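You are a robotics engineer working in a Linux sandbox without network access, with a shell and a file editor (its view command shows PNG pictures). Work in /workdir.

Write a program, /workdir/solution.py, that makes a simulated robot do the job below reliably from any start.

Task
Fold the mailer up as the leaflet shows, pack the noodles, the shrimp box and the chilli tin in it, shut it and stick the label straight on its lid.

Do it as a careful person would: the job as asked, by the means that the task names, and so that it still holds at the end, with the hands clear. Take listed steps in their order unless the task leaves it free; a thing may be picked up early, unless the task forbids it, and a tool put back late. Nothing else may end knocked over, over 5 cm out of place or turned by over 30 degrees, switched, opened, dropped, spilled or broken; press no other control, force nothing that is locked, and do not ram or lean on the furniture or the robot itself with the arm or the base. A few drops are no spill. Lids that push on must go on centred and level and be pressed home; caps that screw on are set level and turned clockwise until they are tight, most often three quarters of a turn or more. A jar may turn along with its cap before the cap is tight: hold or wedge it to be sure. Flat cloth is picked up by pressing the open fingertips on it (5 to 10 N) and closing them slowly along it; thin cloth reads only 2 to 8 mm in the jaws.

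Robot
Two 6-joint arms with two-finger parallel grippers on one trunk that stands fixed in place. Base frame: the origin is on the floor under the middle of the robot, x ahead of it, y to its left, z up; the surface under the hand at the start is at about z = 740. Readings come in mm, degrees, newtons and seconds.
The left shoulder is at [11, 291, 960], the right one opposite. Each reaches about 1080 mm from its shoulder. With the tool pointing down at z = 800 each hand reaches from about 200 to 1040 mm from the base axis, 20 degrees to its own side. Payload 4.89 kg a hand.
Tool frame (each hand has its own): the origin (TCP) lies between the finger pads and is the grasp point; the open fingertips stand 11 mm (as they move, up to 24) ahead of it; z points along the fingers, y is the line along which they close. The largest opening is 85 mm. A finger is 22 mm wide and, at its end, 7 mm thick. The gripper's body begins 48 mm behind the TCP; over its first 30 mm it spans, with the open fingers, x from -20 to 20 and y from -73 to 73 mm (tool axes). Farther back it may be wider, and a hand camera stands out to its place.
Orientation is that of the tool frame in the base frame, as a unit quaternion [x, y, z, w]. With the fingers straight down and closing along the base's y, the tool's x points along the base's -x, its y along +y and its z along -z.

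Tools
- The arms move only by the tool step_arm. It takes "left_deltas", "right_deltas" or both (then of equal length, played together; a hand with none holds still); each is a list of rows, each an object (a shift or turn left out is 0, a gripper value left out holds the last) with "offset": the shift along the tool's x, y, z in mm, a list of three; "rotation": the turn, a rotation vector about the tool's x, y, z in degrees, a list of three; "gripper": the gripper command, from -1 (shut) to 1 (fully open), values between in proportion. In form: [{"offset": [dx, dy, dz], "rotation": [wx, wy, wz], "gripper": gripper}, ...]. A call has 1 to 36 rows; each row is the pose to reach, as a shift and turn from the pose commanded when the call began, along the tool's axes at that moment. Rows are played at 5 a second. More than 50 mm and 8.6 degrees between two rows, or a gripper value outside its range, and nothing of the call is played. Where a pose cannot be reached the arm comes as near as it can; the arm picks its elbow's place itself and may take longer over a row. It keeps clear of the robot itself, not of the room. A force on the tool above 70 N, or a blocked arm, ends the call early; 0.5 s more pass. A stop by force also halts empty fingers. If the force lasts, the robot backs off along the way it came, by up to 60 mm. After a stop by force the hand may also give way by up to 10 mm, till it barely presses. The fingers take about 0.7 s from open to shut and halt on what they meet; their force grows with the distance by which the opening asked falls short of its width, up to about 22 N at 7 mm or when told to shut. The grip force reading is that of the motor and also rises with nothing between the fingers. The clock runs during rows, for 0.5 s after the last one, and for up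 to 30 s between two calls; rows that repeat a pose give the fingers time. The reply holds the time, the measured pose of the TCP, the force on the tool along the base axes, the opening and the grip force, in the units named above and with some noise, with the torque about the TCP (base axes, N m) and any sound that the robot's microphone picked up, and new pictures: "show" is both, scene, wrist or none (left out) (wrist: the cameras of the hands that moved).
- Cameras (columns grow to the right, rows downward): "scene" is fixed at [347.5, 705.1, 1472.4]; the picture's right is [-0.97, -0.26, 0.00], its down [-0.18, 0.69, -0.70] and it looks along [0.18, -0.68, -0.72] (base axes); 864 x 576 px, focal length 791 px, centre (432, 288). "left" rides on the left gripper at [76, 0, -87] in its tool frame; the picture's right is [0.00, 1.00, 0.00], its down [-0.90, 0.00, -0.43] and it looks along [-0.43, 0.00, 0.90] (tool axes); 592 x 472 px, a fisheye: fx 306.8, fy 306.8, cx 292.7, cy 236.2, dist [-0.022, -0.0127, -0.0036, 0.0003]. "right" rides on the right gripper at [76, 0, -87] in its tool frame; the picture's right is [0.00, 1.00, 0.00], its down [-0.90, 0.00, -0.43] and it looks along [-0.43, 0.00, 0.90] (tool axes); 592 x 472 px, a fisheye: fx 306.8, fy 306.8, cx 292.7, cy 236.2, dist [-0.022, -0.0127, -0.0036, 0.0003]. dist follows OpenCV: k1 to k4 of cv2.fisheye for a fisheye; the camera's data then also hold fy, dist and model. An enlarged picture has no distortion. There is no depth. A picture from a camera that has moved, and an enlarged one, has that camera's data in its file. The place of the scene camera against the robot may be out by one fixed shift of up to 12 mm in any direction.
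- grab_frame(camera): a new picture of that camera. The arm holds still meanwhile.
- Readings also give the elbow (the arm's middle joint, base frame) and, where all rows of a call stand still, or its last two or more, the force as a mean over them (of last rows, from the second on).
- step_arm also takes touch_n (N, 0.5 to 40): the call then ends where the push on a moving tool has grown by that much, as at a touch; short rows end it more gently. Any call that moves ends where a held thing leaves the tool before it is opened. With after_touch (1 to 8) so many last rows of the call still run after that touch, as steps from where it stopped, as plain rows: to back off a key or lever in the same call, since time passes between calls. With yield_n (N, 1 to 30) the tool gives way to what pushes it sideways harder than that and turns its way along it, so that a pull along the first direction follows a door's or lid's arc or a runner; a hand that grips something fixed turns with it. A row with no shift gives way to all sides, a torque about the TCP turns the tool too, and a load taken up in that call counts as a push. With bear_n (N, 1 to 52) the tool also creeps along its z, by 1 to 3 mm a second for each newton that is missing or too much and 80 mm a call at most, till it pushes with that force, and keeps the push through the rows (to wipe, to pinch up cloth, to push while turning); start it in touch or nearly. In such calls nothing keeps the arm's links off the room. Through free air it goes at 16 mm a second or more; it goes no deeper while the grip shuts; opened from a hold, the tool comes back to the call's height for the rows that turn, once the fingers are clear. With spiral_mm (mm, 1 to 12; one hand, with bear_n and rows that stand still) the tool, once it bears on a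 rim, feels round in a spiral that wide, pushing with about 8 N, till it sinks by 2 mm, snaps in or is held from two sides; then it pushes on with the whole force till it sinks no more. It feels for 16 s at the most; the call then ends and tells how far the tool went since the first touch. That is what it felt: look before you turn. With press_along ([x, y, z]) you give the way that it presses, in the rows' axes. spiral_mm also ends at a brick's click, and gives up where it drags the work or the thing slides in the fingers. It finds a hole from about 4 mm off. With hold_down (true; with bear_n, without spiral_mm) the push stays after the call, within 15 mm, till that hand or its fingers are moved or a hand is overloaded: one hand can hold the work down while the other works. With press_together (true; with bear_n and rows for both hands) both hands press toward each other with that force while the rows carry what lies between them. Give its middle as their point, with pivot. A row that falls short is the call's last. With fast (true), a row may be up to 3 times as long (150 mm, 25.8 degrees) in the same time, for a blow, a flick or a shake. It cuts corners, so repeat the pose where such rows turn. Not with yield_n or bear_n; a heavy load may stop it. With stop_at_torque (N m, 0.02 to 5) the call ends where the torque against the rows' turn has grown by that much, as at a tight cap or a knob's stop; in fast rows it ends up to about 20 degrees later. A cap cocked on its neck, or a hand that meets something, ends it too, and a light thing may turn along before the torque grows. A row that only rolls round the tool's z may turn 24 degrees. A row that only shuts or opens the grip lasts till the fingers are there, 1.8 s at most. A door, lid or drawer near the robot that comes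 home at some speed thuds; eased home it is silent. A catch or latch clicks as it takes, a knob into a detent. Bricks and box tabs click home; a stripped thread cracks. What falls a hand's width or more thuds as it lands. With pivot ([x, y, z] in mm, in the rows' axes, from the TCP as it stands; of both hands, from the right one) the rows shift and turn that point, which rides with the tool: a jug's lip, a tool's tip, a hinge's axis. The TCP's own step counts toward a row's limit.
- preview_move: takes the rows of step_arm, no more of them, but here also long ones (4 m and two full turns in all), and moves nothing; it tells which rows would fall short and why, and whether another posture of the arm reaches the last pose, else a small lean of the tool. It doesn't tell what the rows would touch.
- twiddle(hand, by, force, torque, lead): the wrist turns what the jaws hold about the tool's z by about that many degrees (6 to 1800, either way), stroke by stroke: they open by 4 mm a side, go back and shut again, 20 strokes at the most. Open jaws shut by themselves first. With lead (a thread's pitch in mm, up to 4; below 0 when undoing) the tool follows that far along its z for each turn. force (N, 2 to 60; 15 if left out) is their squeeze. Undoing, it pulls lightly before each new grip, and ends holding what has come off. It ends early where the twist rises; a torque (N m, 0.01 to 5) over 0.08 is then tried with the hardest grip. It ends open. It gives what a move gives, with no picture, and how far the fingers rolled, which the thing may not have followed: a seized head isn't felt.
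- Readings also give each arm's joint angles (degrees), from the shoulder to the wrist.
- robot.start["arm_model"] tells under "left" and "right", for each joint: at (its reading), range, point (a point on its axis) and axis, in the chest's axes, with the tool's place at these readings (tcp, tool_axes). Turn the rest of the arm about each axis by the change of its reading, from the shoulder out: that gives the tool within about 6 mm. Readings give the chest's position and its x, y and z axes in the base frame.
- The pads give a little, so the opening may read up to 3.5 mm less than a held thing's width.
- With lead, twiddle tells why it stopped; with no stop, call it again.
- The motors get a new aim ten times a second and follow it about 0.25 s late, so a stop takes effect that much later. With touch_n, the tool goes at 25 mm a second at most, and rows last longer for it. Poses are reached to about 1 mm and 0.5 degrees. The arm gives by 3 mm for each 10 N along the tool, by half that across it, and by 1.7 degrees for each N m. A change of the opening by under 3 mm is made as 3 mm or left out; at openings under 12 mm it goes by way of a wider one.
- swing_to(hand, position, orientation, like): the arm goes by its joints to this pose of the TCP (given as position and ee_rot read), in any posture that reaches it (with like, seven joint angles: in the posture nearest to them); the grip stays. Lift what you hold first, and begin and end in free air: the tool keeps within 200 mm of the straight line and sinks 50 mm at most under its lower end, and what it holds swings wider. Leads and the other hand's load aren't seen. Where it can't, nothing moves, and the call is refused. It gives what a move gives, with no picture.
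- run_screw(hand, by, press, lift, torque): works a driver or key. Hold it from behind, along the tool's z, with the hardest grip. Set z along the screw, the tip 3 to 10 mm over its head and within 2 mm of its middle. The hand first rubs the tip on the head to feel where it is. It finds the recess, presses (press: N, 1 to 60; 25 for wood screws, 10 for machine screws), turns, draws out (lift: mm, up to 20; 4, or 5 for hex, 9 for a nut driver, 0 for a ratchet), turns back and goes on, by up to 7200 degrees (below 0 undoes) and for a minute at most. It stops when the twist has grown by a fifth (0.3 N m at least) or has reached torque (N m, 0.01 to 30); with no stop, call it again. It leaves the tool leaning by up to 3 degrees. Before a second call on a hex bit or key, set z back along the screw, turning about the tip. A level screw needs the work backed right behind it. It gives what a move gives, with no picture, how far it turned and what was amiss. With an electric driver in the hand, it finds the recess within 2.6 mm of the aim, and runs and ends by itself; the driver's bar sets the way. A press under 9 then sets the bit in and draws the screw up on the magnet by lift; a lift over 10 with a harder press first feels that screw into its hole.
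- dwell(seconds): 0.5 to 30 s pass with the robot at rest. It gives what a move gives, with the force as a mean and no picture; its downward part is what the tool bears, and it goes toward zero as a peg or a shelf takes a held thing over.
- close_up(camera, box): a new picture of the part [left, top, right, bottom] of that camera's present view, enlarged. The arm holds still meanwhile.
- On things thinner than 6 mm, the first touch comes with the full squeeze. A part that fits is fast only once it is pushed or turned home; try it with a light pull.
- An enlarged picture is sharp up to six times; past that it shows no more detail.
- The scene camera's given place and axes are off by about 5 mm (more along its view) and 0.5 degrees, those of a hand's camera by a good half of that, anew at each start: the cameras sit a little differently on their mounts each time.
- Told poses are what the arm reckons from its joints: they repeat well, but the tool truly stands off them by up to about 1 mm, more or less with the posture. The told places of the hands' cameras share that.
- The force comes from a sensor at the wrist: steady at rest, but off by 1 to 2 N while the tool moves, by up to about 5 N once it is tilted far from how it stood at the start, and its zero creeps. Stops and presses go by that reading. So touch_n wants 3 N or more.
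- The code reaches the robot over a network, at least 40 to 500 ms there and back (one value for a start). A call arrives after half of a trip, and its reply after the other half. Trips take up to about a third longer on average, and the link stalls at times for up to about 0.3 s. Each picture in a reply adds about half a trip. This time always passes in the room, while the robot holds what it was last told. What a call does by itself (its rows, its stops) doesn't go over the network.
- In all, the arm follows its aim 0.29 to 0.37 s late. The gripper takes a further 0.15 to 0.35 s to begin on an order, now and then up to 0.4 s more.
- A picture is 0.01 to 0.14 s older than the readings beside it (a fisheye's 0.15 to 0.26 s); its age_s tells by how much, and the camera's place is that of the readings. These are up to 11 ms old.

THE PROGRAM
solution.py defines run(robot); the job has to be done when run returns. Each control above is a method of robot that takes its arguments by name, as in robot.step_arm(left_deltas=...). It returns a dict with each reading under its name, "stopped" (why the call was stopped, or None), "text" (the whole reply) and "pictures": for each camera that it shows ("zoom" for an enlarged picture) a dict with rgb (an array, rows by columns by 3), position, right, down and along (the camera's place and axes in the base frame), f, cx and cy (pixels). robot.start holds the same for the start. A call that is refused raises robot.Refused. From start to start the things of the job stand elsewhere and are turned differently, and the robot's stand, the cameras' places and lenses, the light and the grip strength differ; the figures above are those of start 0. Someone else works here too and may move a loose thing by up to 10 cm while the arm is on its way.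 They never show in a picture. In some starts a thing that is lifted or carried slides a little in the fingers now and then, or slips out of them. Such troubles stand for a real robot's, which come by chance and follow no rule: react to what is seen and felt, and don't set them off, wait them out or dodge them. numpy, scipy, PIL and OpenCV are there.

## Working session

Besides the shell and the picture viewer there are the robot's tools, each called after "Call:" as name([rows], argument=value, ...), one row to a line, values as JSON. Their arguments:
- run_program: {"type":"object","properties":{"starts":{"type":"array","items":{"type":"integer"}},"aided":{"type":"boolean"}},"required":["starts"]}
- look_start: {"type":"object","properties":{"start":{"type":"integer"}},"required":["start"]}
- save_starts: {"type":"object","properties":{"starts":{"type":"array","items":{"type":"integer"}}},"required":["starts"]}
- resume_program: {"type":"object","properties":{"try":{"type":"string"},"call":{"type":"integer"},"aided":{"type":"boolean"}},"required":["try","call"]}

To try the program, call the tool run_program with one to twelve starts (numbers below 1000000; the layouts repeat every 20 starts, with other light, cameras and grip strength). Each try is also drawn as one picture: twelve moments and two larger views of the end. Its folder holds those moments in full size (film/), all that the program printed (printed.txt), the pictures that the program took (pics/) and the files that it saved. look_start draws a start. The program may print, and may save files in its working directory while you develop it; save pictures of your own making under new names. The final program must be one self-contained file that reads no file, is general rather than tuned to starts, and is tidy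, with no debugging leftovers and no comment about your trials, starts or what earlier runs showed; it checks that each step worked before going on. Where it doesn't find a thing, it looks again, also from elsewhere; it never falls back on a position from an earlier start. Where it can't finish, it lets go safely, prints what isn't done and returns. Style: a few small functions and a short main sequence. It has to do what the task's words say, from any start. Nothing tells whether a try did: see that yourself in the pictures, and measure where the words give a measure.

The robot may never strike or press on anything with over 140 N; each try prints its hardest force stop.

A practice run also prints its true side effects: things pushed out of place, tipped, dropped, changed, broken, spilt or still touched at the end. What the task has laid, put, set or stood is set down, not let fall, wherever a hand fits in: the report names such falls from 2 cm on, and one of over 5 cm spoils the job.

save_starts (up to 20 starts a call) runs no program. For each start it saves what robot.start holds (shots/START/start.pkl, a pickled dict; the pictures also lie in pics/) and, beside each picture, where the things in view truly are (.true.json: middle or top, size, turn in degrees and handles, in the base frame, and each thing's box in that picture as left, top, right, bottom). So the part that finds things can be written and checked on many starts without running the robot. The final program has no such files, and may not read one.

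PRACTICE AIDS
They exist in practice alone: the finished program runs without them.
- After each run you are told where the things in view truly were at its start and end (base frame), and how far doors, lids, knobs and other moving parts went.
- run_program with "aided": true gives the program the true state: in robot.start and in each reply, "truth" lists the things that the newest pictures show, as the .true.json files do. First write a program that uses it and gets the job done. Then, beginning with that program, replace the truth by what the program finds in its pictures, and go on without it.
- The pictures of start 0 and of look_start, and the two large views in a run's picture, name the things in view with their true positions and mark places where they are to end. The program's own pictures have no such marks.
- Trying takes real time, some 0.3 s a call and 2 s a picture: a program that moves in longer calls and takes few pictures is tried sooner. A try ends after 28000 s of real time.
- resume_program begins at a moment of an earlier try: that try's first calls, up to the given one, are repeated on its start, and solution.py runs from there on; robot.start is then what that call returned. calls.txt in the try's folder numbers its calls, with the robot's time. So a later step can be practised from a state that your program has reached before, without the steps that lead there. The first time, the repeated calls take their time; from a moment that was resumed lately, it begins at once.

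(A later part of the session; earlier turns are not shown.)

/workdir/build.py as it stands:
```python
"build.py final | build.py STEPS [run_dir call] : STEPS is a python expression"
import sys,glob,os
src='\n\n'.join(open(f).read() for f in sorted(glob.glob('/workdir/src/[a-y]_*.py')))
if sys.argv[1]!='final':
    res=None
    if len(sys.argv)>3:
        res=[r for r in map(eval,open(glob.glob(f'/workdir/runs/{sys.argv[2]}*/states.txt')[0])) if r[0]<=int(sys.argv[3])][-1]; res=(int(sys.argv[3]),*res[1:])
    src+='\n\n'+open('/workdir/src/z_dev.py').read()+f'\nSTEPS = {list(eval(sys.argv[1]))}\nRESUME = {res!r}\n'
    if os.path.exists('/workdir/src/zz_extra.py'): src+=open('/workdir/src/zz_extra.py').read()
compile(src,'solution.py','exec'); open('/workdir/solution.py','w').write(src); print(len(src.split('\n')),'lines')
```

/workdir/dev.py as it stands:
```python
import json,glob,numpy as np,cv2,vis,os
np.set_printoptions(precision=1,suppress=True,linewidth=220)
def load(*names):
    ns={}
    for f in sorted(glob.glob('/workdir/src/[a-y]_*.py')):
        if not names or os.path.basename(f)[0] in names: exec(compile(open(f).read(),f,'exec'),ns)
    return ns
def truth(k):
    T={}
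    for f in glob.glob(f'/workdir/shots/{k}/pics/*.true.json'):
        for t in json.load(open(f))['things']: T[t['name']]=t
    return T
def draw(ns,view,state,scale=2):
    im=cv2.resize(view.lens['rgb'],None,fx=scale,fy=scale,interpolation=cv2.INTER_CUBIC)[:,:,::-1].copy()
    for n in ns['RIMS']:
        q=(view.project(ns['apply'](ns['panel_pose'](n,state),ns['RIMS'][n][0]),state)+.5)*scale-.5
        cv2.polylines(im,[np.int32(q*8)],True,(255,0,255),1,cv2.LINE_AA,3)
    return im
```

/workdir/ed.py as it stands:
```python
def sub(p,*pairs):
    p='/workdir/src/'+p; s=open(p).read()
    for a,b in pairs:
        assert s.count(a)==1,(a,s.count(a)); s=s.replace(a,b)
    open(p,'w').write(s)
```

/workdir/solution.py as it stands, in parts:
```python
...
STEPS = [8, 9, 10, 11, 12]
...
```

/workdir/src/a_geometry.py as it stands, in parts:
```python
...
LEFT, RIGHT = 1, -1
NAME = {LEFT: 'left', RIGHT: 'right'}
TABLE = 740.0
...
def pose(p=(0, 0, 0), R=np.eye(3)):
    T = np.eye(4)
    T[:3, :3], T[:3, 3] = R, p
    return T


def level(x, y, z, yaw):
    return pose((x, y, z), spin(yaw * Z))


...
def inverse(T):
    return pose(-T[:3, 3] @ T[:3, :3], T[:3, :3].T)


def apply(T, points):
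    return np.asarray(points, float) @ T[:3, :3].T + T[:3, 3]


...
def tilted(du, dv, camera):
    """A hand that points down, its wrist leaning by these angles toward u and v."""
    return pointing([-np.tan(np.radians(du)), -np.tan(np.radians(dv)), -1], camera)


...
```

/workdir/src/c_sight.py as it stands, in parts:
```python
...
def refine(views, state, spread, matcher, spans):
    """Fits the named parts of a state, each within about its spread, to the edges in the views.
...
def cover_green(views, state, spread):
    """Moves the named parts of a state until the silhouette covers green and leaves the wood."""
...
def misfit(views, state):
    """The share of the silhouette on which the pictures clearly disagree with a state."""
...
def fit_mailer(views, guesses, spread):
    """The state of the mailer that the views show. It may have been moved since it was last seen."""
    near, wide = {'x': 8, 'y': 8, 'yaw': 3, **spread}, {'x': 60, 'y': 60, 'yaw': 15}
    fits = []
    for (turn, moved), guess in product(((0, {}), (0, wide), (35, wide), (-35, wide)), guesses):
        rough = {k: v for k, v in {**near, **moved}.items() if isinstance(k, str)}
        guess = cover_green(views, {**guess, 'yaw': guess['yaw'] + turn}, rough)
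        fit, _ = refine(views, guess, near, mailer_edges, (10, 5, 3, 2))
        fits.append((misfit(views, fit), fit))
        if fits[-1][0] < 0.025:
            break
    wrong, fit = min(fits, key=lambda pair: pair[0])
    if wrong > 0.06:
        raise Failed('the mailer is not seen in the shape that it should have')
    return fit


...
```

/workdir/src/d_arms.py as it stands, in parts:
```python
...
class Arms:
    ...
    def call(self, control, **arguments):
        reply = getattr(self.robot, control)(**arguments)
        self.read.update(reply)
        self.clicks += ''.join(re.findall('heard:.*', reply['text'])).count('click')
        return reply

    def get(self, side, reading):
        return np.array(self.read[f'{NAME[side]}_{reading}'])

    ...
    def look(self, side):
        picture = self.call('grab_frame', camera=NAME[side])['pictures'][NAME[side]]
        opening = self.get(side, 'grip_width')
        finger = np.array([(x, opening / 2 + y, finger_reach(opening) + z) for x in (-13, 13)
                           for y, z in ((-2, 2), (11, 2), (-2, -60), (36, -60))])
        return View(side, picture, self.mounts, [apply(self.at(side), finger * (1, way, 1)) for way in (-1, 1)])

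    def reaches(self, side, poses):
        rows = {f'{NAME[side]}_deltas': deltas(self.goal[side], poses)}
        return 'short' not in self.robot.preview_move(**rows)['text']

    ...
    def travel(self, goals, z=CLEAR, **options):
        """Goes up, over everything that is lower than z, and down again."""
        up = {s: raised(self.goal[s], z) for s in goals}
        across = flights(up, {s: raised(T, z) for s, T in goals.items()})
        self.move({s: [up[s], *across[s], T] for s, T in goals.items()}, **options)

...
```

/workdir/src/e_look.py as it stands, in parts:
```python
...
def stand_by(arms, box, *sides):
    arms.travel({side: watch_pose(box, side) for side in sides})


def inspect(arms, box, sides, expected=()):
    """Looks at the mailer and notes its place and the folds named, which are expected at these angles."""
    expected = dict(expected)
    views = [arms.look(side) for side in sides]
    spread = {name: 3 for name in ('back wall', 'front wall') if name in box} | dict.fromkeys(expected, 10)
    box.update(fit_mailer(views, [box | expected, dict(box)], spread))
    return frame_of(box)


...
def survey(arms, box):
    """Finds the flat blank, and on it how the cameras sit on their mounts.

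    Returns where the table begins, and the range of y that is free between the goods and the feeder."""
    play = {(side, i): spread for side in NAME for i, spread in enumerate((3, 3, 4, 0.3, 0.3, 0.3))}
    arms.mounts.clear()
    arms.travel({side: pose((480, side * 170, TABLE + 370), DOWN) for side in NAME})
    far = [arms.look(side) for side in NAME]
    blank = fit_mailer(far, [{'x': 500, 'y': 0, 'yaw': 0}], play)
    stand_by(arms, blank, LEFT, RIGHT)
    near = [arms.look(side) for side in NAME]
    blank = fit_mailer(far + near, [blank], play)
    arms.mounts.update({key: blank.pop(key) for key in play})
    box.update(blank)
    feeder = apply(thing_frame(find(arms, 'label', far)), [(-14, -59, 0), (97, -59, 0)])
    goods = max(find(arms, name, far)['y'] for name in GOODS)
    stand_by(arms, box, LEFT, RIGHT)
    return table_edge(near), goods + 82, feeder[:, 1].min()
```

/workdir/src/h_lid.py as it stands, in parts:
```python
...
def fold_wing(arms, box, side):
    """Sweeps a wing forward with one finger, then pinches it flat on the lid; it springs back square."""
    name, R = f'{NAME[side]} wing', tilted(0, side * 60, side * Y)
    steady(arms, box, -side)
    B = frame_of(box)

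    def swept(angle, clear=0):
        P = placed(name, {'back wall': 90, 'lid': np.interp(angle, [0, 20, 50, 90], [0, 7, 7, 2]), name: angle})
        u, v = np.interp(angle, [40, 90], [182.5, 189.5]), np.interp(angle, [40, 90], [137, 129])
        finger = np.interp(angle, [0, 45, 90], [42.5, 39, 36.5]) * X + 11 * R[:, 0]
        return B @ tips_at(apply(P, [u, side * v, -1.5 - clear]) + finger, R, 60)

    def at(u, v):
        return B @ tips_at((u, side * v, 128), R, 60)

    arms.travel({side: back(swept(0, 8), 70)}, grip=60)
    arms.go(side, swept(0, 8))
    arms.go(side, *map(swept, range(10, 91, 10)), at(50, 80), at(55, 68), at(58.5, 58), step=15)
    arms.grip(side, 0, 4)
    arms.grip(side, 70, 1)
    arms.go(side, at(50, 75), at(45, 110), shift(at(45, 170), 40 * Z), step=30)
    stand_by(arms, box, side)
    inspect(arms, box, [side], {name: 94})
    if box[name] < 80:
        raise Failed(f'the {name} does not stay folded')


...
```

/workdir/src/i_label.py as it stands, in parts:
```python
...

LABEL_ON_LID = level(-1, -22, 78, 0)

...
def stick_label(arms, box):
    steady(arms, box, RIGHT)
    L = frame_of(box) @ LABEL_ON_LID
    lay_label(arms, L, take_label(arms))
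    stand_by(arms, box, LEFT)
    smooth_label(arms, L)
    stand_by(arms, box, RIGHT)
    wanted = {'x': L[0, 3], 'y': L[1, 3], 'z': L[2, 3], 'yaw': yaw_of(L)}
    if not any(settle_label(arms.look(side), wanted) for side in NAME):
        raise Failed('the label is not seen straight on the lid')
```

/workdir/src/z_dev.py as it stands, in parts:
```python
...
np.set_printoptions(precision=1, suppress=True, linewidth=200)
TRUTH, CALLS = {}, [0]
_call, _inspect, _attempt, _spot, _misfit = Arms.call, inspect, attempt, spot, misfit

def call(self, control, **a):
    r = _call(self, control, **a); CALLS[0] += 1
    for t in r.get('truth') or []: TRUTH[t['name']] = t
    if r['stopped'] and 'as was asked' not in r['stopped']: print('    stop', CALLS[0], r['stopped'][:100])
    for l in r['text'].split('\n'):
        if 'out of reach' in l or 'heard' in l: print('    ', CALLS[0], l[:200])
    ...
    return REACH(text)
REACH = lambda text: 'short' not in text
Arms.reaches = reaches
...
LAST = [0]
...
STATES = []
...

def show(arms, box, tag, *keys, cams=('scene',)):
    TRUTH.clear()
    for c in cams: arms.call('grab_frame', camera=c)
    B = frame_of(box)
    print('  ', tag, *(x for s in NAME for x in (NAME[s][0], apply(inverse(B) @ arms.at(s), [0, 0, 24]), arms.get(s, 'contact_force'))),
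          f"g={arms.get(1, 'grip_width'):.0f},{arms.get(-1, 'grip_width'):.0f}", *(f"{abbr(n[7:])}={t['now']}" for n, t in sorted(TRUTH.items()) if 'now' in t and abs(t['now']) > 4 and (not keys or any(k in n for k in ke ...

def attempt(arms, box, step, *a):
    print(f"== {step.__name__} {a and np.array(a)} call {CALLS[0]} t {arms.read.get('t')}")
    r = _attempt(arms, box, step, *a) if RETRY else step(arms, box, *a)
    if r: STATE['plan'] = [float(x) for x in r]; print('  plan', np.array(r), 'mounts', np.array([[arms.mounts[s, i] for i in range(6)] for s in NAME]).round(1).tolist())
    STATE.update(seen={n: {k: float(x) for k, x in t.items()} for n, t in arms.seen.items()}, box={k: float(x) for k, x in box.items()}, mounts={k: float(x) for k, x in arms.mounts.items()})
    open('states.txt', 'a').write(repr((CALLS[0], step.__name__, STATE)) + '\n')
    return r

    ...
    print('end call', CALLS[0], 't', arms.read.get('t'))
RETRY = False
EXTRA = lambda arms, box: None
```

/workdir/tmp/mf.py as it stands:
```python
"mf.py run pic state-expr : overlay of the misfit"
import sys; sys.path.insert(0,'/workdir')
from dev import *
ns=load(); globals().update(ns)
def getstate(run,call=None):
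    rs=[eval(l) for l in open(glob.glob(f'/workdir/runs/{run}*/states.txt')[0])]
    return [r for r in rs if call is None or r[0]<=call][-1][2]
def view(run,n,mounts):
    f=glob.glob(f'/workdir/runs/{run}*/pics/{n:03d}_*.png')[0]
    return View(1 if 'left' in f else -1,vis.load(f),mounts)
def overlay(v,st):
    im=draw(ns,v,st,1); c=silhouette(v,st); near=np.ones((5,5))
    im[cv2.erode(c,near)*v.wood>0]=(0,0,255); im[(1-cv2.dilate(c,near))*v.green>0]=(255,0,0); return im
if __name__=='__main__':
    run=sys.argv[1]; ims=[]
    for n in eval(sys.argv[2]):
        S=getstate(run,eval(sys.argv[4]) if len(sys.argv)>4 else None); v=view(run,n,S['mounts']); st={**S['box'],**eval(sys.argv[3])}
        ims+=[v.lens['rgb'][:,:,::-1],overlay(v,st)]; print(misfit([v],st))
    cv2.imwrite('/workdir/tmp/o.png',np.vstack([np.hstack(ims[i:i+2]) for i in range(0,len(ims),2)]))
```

```bash
cd /workdir && ls runs/060_start3/pics | grep png | tr '\n' ' '; python tmp/mf.py 060_start3 "$(ls runs/060_start3/pics | grep png | tail -4 | python -c "import sys;l=[int(l[:3]) for l in sys.stdin];print([l[0],l[-1]])")" '{"right wing":94,"left wing":94,"x":520.5}'; python - <<'EOF'
import cv2
im=cv2.imread('/workdir/tmp/o.png'); import numpy as np
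t=[im[r+80:r+380,c+150:c+450] for r in (0,472) for c in (0,592)]
cv2.imwrite('/workdir/tmp/o.png',cv2.resize(np.hstack(t),None,fx=1.3,fy=1.3))
EOF
```

```text
224_right.png 228_right.png 232_right.png 241_right.png 245_left.png 250_left.png 259_left.png 0.067163266
0.0012603189
```

View /workdir/tmp/o.png

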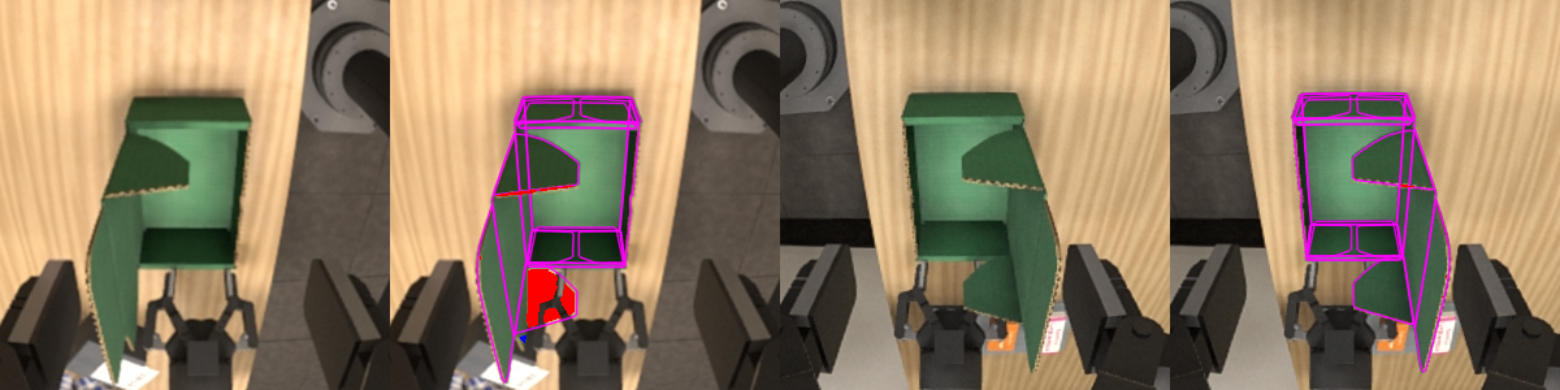

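```bash
cd /workdir && python - <<'EOF'
from ed import sub
sub('h_lid.py',("""    stand_by(arms, box, side)
    inspect(arms, box, [side], {name: 94})
""","""    stand_by(arms, box, LEFT, RIGHT)
    inspect(arms, box, NAME, {name: 94})
"""))
EOF
cat > src/zz_extra.py <<'EOF'
EOF
python build.py '[8,9,10,11,12]' 057_start3 184
```

```text
1262 lines
```

Call:
resume_program(try="057_start3", call=184, aided=true)

```text
start 3: the program ran to its end; ended at 507 s after 58 calls; force stops 0; side effects: kit box right side is still touched; kit box right roll is still touched; picture: runs/061_start3/film.png
truly, at the start (base frame, mm): mailer middle [552.0, -32.0, 741.0], turned -62.0 degrees; noodles middle [677.0, -379.0, 758.0], turned -87.0 degrees; mailer inside top [556.0, -30.0, 743.0], turned -62.0 degrees; shrimp box middle [588.0, -375.0, 758.0], turned -92.0 degrees; chilli tin middle [501.0, -381.0, 758.0], turned -89.0 degrees; label middle [631.0, 338.0, 815.0], turned -124.0 degrees; goods board middle [589.0, -380.0, 745.0], turned -89.0 degrees; mailer left lid wing middle [669.0, 162.0, 741.0], turned to 0.0 degrees (shut 90.0, open 0.0); mailer left back ear middle [579.0, 122.0, 741.0], turned to 0.0 degrees (shut 90.0, open 0.0); mailer lid middle [723.0, 61.0, 741.0], turned to -0.0 degrees (shut 90.0, open 0.0); mailer back wall middle [638.0, 15.0, 741.0], turned to -0.0 degrees (shut 90.0, open 0.0); label feeder middle [662.0, 317.0, 777.0], turned -124.0 degrees; mailer right inner wall middle [654.0, -220.0, 741.0], turned to 0.0 degrees (shut 90.0, open 0.0); mailer left outer wall middle [488.0, 87.0, 741.0], turned to 0.0 degrees (shut 90.0, open 0.0); mailer left wall top middle [469.0, 122.0, 741.0], turned to 0.0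 degrees (shut 90.0, open 0.0); mailer tuck flap middle [805.0, 105.0, 741.0], turned to -0.0 degrees (shut 90.0, open 0.0)
truly, at the end (base frame, mm): noodles middle [677.0, -379.0, 758.0], turned -87.0 degrees; shrimp box middle [588.0, -375.0, 758.0], turned -92.0 degrees; chilli tin middle [501.0, -381.0, 758.0], turned -89.0 degrees; label middle [631.0, 338.0, 815.0], turned -124.0 degrees; mailer right wall top middle [522.0, -124.0, 814.0], turned to 93.1 degrees (shut 90.0, open 0.0); mailer right lid wing middle [524.0, -114.0, 785.0], turned to 94.0 degrees (shut 90.0, open 0.0); mailer right outer wall middle [522.0, -127.0, 778.0], turned to 89.6 degrees (shut 90.0, open 0.0); mailer right inner wall middle [522.0, -120.0, 778.0], turned to 86.3 degrees (shut 90.0, open 0.0); mailer lid middle [522.0, -29.0, 812.0], turned to 91.4 degrees (shut 90.0, open 0.0); mailer front wall middle [460.0, -29.0, 778.0], turned to 89.3 degrees (shut 90.0, open 0.0); mailer back wall middle [582.0, -28.0, 778.0], turned to 90.8 degrees (shut 90.0, open 0.0); mailer left lid wing middle [522.0, 56.0, 785.0], turned to 94.4 degrees (shut 90.0, open 0.0); mailer left wall top middle [521.0, 67.0, 815.0], turned to 93.3 degrees (shut 90.0, open 0.0); mailer left inner wall middle [521.0, 63.0, 779.0], turned to 86.1 degrees (shut 90.0, open 0.0); mailer left outer wall middle [521.0, 70.0, 779.0], turned to 89.6 degrees (shut 90.0, open 0.0); goods board middle [589.0, -380.0, 745.0], turned -89.0 degrees
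truly, parts that move: mailer left lid wing turns from 90 (shut) to 0 (open) degrees: 0 at the start, -0.1 to 172 on the way, 94.4 at the end; mailer left back ear turns from 90 (shut) to 0 (open) degrees: 0 at the start, 0 to 0 on the way, 0 at the end; mailer lid turns from 90 (shut) to 0 (open) degrees: -0 at the start, -10.7 to 91.5 on the way, 91.4 at the end; mailer back wall turns from 90 (shut) to 0 (open) degrees: -0 at the start, -0 to 90.8 on the way, 90.8 at the end; mailer right inner wall turns from 90 (shut) to 0 (open) degrees: 0 at the start, 0 to 86.3 on the way, 86.3 at the end; mailer left outer wall turns from 90 (shut) to 0 (open) degrees: 0 at the start, 0 to 90.1 on the way, 89.6 at the end; mailer left wall top turns from 90 (shut) to 0 (open) degrees: 0 at the start, 0 to 93.3 on the way, 93.3 at the end; mailer tuck flap turns from 90 (shut) to 0 (open) degrees: -0 at the start, -0.2 to 110.5 on the way, 88.2 at the end
== fold_wing [-1] call 185 t 380.9
  see 188 [519.7 -28.8  -0.7] err [-0.3  0.2 -0.7] mf 0.000/1 0.4s
  see 192 [519.4 -28.3  -0.6] err [-0.6  0.7 -0.6] mf 0.001/1 0.4s
    stop 199 stopped in row 3 (left hand): the held thing left the tool; the commanded pose is now the measured o
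  see 202 [519.8 -28.   -0.4] err [-0.2  1.  -0.4] mf 0.004/1 1.0s RW=93/94.1
== fold_wing [1] call 202 t 414.7
  see 205 [520.  -28.   -0.3] err [ 0.   1.  -0.3] mf 0.000/1 0.6s
  see 209 [519.9 -29.1  -0.5] err [-0.1 -0.1 -0.5] mf 0.000/1 0.5s
    stop 216 stopped in row 3 (right hand): the held thing left the tool; the commanded pose is now the measured 
  see 219 [520.9 -28.   -0.3] err [-0.1  1.  -0.3] mf 0.004/1 1.1s LW=94/94.5
== crease_flap () call 219 t 452.2
  see 222 [520.7 -27.6  -0.2] err [-0.3  1.4 -0.2] mf 0.001/1 0.4s
  see 226 [521.2 -28.2  -0. ] err [ 0.2  0.8 -0. ] mf 0.000/1 0.4s
  see 235 [522.1 -28.1  -0.2] err [ 0.1  0.9 -0.2] mf 0.008/1 0.6s lid=4/1.2 flap=37/38.7
== shut_lid () call 235 t 485.0
  see 242 [521.4 -27.1   0.4] err [ 0.4  0.9 -0.6] mf 0.024/1 0.7s lid=81/91.4 flap=81/88.2
GAVE UP the lid does not stay shut
Traceback (most recent call last):
  File "solution.py", line 1236, in attempt
    r = _attempt(arms, box, step, *a) if RETRY else step(arms, box, *a)
                                                    ~~~~^^^^^^^^^^^^^^^
  File "solution.py", line 1043, in shut_lid
    raise Failed('the lid does not stay shut')
<run_path>.Failed: the lid does not stay shut
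end call 242 t 506.2
```

```bash
cd /workdir && n=$(ls runs/061_start3/pics | grep png | tail -1 | cut -c1-3); python tmp/mf.py 061_start3 "[$n]" '{"lid":91.4,"flap":88,"back wall":90.8,"x":521,"y":-28,"yaw":0.3}'; python - <<'EOF'
import cv2
im=cv2.imread('/workdir/tmp/o.png'); import numpy as np
t=[im[r+110:r+330,c+190:c+410] for r in (0,) for c in (0,592)]
cv2.imwrite('/workdir/tmp/o.png',cv2.resize(np.hstack(t),None,fx=2.5,fy=2.5))
EOF
```

```text
0.0
```

View /workdir/tmp/o.png

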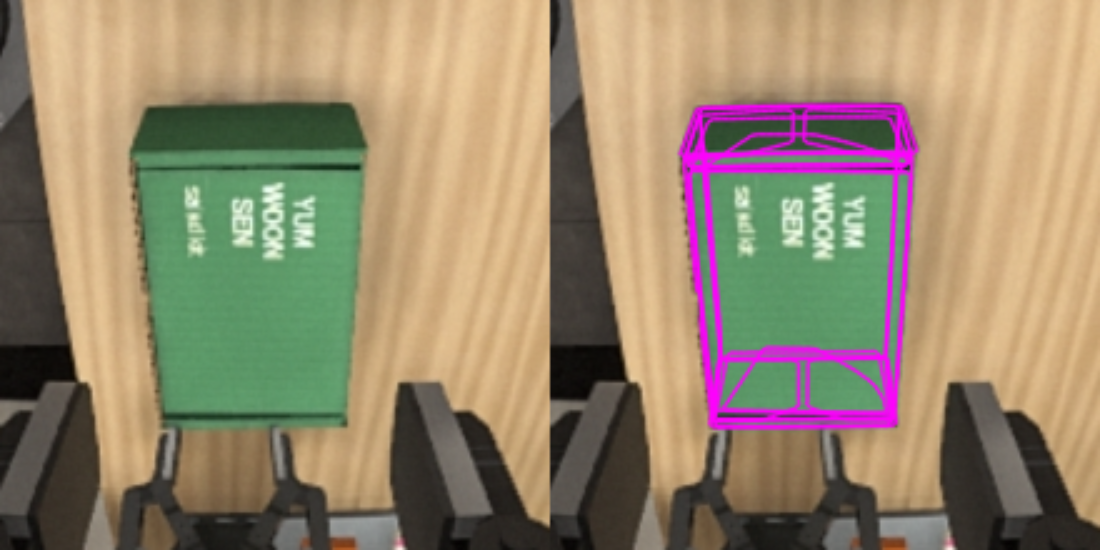

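```bash
cd /workdir && python - <<'EOF'
from ed import sub
s=open('/workdir/src/c_sight.py').read()
a=s.index("    near, wide = {'x': 8"); b=s.index("    wrong, fit = min(fits")
s=s[:a]+"""    near, wide = {'x': 8, 'y': 8, 'yaw': 3, **spread}, {'x': 60, 'y': 60, 'yaw': 15}
    rough = {k: v for k, v in near.items() if isinstance(k, str)}
    searches = (0, {}), (0, rough), (0, rough | wide), (35, rough | wide), (-35, rough | wide)
    fits = []
    for (turn, free), guess in product(searches, guesses):
        guess = cover_green(views, guess | {'yaw': guess['yaw'] + turn}, free)
        fit, _ = refine(views, guess, near, mailer_edges, (10, 5, 3, 2))
        fits.append((misfit(views, fit), fit))
        if fits[-1][0] < 0.015:
            break
"""+s[b:]
open('/workdir/src/c_sight.py','w').write(s)
sub('e_look.py',("fit_mailer(views, [box | expected, dict(box)], spread)","fit_mailer(views, [box | expected, box] if expected else [box], spread)"))
EOF
cat > src/zz_extra.py <<'EOF'
def EXTRA(arms, box):
    box.update({'lid': 50, 'flap': 55})
    inspect(arms, box, [LEFT], {'lid': 90, 'flap': 90})
    attempt(arms, box, stick_label)
EOF
python build.py '[]' 061_start3 241
```

```text
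1267 lines
```

Call:
resume_program(try="061_start3", call=241, aided=true)

```text
start 3: the program ran to its end; ended at 599 s after 46 calls; force stops 0; side effects: none; picture: runs/062_start3/film.png
truly, at the start (base frame, mm): mailer middle [552.0, -32.0, 741.0], turned -62.0 degrees; noodles middle [677.0, -379.0, 758.0], turned -87.0 degrees; mailer inside top [556.0, -30.0, 743.0], turned -62.0 degrees; shrimp box middle [588.0, -375.0, 758.0], turned -92.0 degrees; chilli tin middle [501.0, -381.0, 758.0], turned -89.0 degrees; label middle [631.0, 338.0, 815.0], turned -124.0 degrees; goods board middle [589.0, -380.0, 745.0], turned -89.0 degrees; mailer left lid wing middle [669.0, 162.0, 741.0], turned to 0.0 degrees (shut 90.0, open 0.0); mailer left back ear middle [579.0, 122.0, 741.0], turned to 0.0 degrees (shut 90.0, open 0.0); mailer lid middle [723.0, 61.0, 741.0], turned to -0.0 degrees (shut 90.0, open 0.0); mailer back wall middle [638.0, 15.0, 741.0], turned to -0.0 degrees (shut 90.0, open 0.0); label feeder middle [662.0, 317.0, 777.0], turned -124.0 degrees; mailer right inner wall middle [654.0, -220.0, 741.0], turned to 0.0 degrees (shut 90.0, open 0.0); mailer left outer wall middle [488.0, 87.0, 741.0], turned to 0.0 degrees (shut 90.0, open 0.0); mailer left wall top middle [469.0, 122.0, 741.0], turned to 0.0 degrees (shut 90.0, open 0.0); mailer tuck flap middle [805.0, 105.0, 741.0], turned to -0.0 degrees (shut 90.0, open 0.0)
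truly, at the end (base frame, mm): noodles middle [677.0, -379.0, 758.0], turned -87.0 degrees; shrimp box middle [588.0, -375.0, 758.0], turned -92.0 degrees; chilli tin middle [501.0, -381.0, 758.0], turned -89.0 degrees; label middle [525.0, -47.0, 814.0], turned -88.0 degrees; mailer right wall top middle [524.0, -125.0, 814.0], turned to 93.1 degrees (shut 90.0, open 0.0); mailer left wall top middle [522.0, 66.0, 814.0], turned to 93.3 degrees (shut 90.0, open 0.0); mailer right lid wing middle [525.0, -115.0, 785.0], turned to 94.0 degrees (shut 90.0, open 0.0); mailer left lid wing middle [523.0, 55.0, 785.0], turned to 94.4 degrees (shut 90.0, open 0.0); mailer right outer wall middle [524.0, -128.0, 778.0], turned to 89.6 degrees (shut 90.0, open 0.0); mailer left outer wall middle [522.0, 69.0, 778.0], turned to 89.6 degrees (shut 90.0, open 0.0); mailer right inner wall middle [524.0, -121.0, 778.0], turned to 86.3 degrees (shut 90.0, open 0.0); mailer left inner wall middle [522.0, 62.0, 778.0], turned to 86.2 degrees (shut 90.0, open 0.0); mailer lid middle [523.0, -29.0, 812.0], turned to 91.5 degrees (shut 90.0, open 0.0); mailer front wall middle [461.0, -30.0, 778.0], turned to 89.4 degrees (shut 90.0, open 0.0); mailer back wall middle [584.0, -29.0, 778.0], turned to 90.7 degrees (shut 90.0, open 0.0); label feeder middle [655.0, 322.0, 777.0], turned -122.0 degrees
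truly, parts that move: mailer left lid wing turns from 90 (shut) to 0 (open) degrees: 0 at the start, -0.1 to 172 on the way, 94.4 at the end; mailer left back ear turns from 90 (shut) to 0 (open) degrees: 0 at the start, 0 to 0 on the way, 0 at the end; mailer lid turns from 90 (shut) to 0 (open) degrees: -0 at the start, -10.7 to 91.5 on the way, 91.5 at the end; mailer back wall turns from 90 (shut) to 0 (open) degrees: -0 at the start, -0 to 90.8 on the way, 90.7 at the end; mailer right inner wall turns from 90 (shut) to 0 (open) degrees: 0 at the start, 0 to 86.3 on the way, 86.3 at the end; mailer left outer wall turns from 90 (shut) to 0 (open) degrees: 0 at the start, 0 to 90.1 on the way, 89.6 at the end; mailer left wall top turns from 90 (shut) to 0 (open) degrees: 0 at the start, 0 to 93.3 on the way, 93.3 at the end; mailer tuck flap turns from 90 (shut) to 0 (open) degrees: -0 at the start, -0.2 to 110.5 on the way, 88.1 at the end
  see 243 [521.5 -27.3   0.5] err [-0.5  0.7 -0.5] mf 0.000/1 0.4s lid=81/91.4 flap=90/88.3
== stick_label () call 243 t 507.5
  spot 245 label [630.4 337.6 815.  -33.6 104.9] [-0.6 -0.4  0.4]
    preview every row is in reach
    stop 258 stopped in row 2 (right hand): the held thing left the tool; the commanded pose is now the measured 
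end call 287 t 598.2
```

View /workdir/runs/062_start3/film.png

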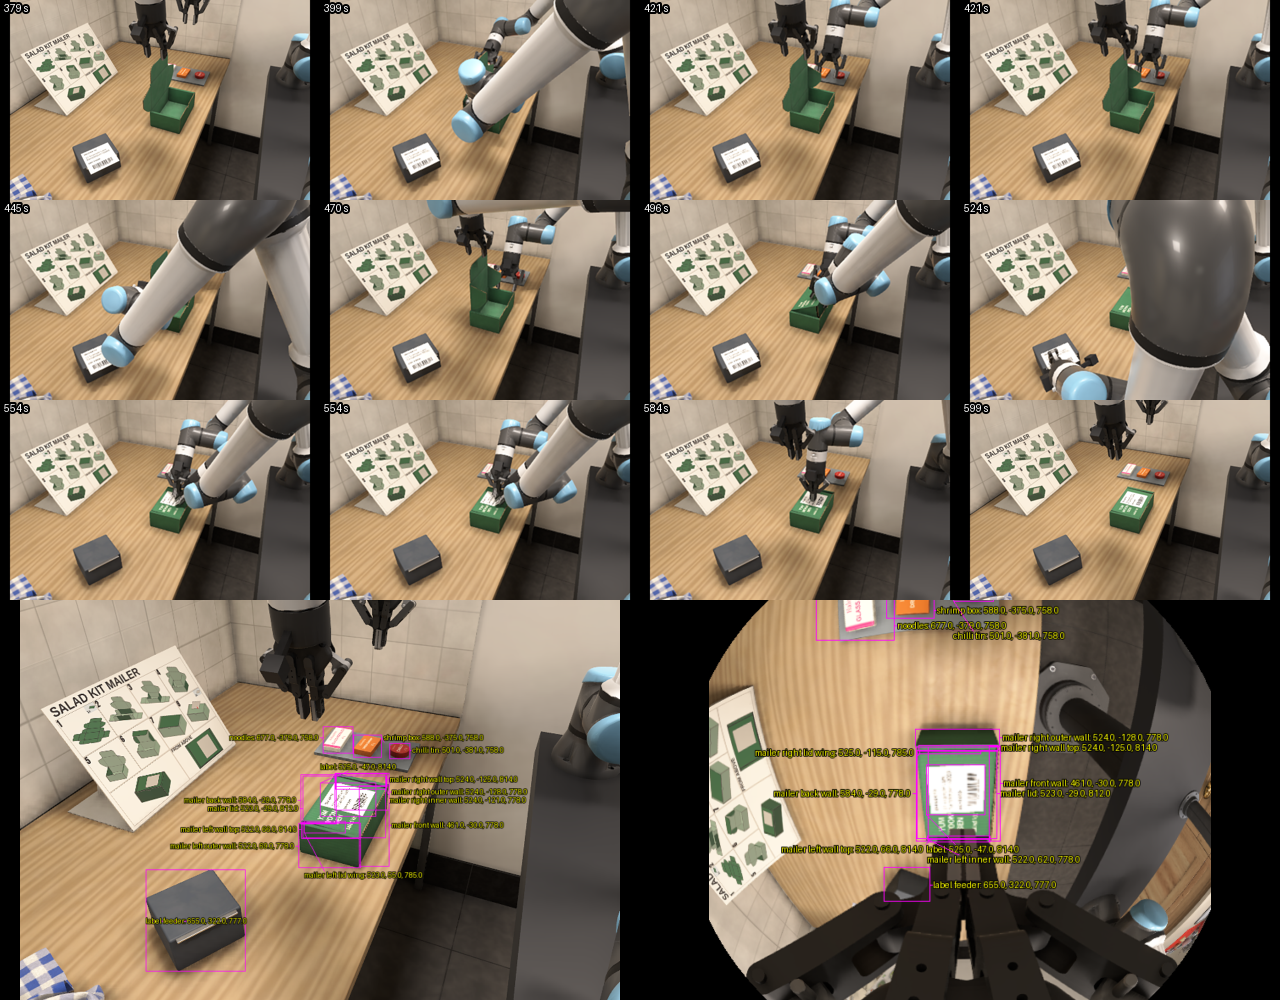

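```bash
cd /workdir && python - <<'EOF'
from ed import sub
sub('h_lid.py',("""    stand_by(arms, box, LEFT)
    box.update({'lid': 50, 'flap': 55})
    inspect(arms, box, [LEFT], {'lid': 90, 'flap': 90})
""","""    arms.travel({side: B @ pose((0, side * 200, 200), tilted(0, side * 20, side * Y)) for side in NAME},
                z=TABLE + 200, grip=85)
    outcomes = [box | {'lid': lid, 'flap': flap} for lid, flap in ((91, 88), (82, 92), (72, 98), (55, 50))]
    box.update(fit_mailer([arms.look(side) for side in NAME], outcomes, {}))
"""))
sub('i_label.py',("level(-1, -22, 78, 0)","level(-1, -22, 75, 0)"))
sub('d_arms.py',("return 'short' not in self.robot.preview_move(**rows)['text']","return 'every row is in reach' in self.robot.preview_move(**rows)['text']"))
sub('z_dev.py',("REACH = lambda text: 'short' not in text","REACH = lambda text: 'every row is in reach' in text"),
("TRUTH, CALLS = {}, [0]\n","""TRUTH, CALLS = {}, [0]
import builtins
def print(*a):
    line = ' '.join(map(str, a)); open('log.txt', 'a').write(line + '\\n')
    if LOUD or line.startswith(('Trouble', 'GAVE', 'end ', 'RESULT')): builtins.print(*((CALLS[0], STEP[0]) if not LOUD else ()), line)
LOUD, STEP = False, ['']
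"""),
("""    print(f"== {step.__name__}""","""    STEP[0] = step.__name__ + str(a[:1])
    print(f"== {step.__name__}"""),
("RETRY = False","RETRY = True"),
("""        EXTRA(arms, box)
    except (Failed, robot.Refused) as trouble:
        print('GAVE UP', trouble); traceback.print_exc(limit=-2)
""","""        EXTRA(arms, box)
        if 12 in STEPS:
            for c in ('scene', 'left', 'right'): arms.call('grab_frame', camera=c)
            if 'label' in TRUTH and 'mailer lid' in TRUTH:
                a, b = (np.array(TRUTH[f'mailer {s} wall top']['centre']) for s in ('left', 'right'))
                yaw = np.degrees(np.arctan2(b[0] - a[0], a[1] - b[1])); M = inverse(level(*(a + b)[:2] / 2, TABLE, yaw))
                print('RESULT label', apply(M, TRUTH['label']['centre']), round(TRUTH['label']['yaw'] + 90 - yaw, 1), 'lid', TRUTH['mailer lid']['now'])
    except (Failed, robot.Refused) as trouble:
        print('GAVE UP', trouble, [f'{f.name}:{f.lineno}' for f in traceback.extract_tb(trouble.__traceback__)[3:]])
"""),
("def show(arms","""_fit = fit_mailer
def fit_mailer(views, guesses, spread):
    if not spread: LAST.clear(); STATES.clear()
    r = _fit(views, guesses, spread)
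    if not spread: print('  lidcheck', np.round(LAST, 3), r.get('lid'), TRUTH.get('mailer lid', {}).get('now'))
    return r

def show(arms"""))
EOF
rm src/zz_extra.py; python build.py 'range(13)'
```

```text
1283 lines
```

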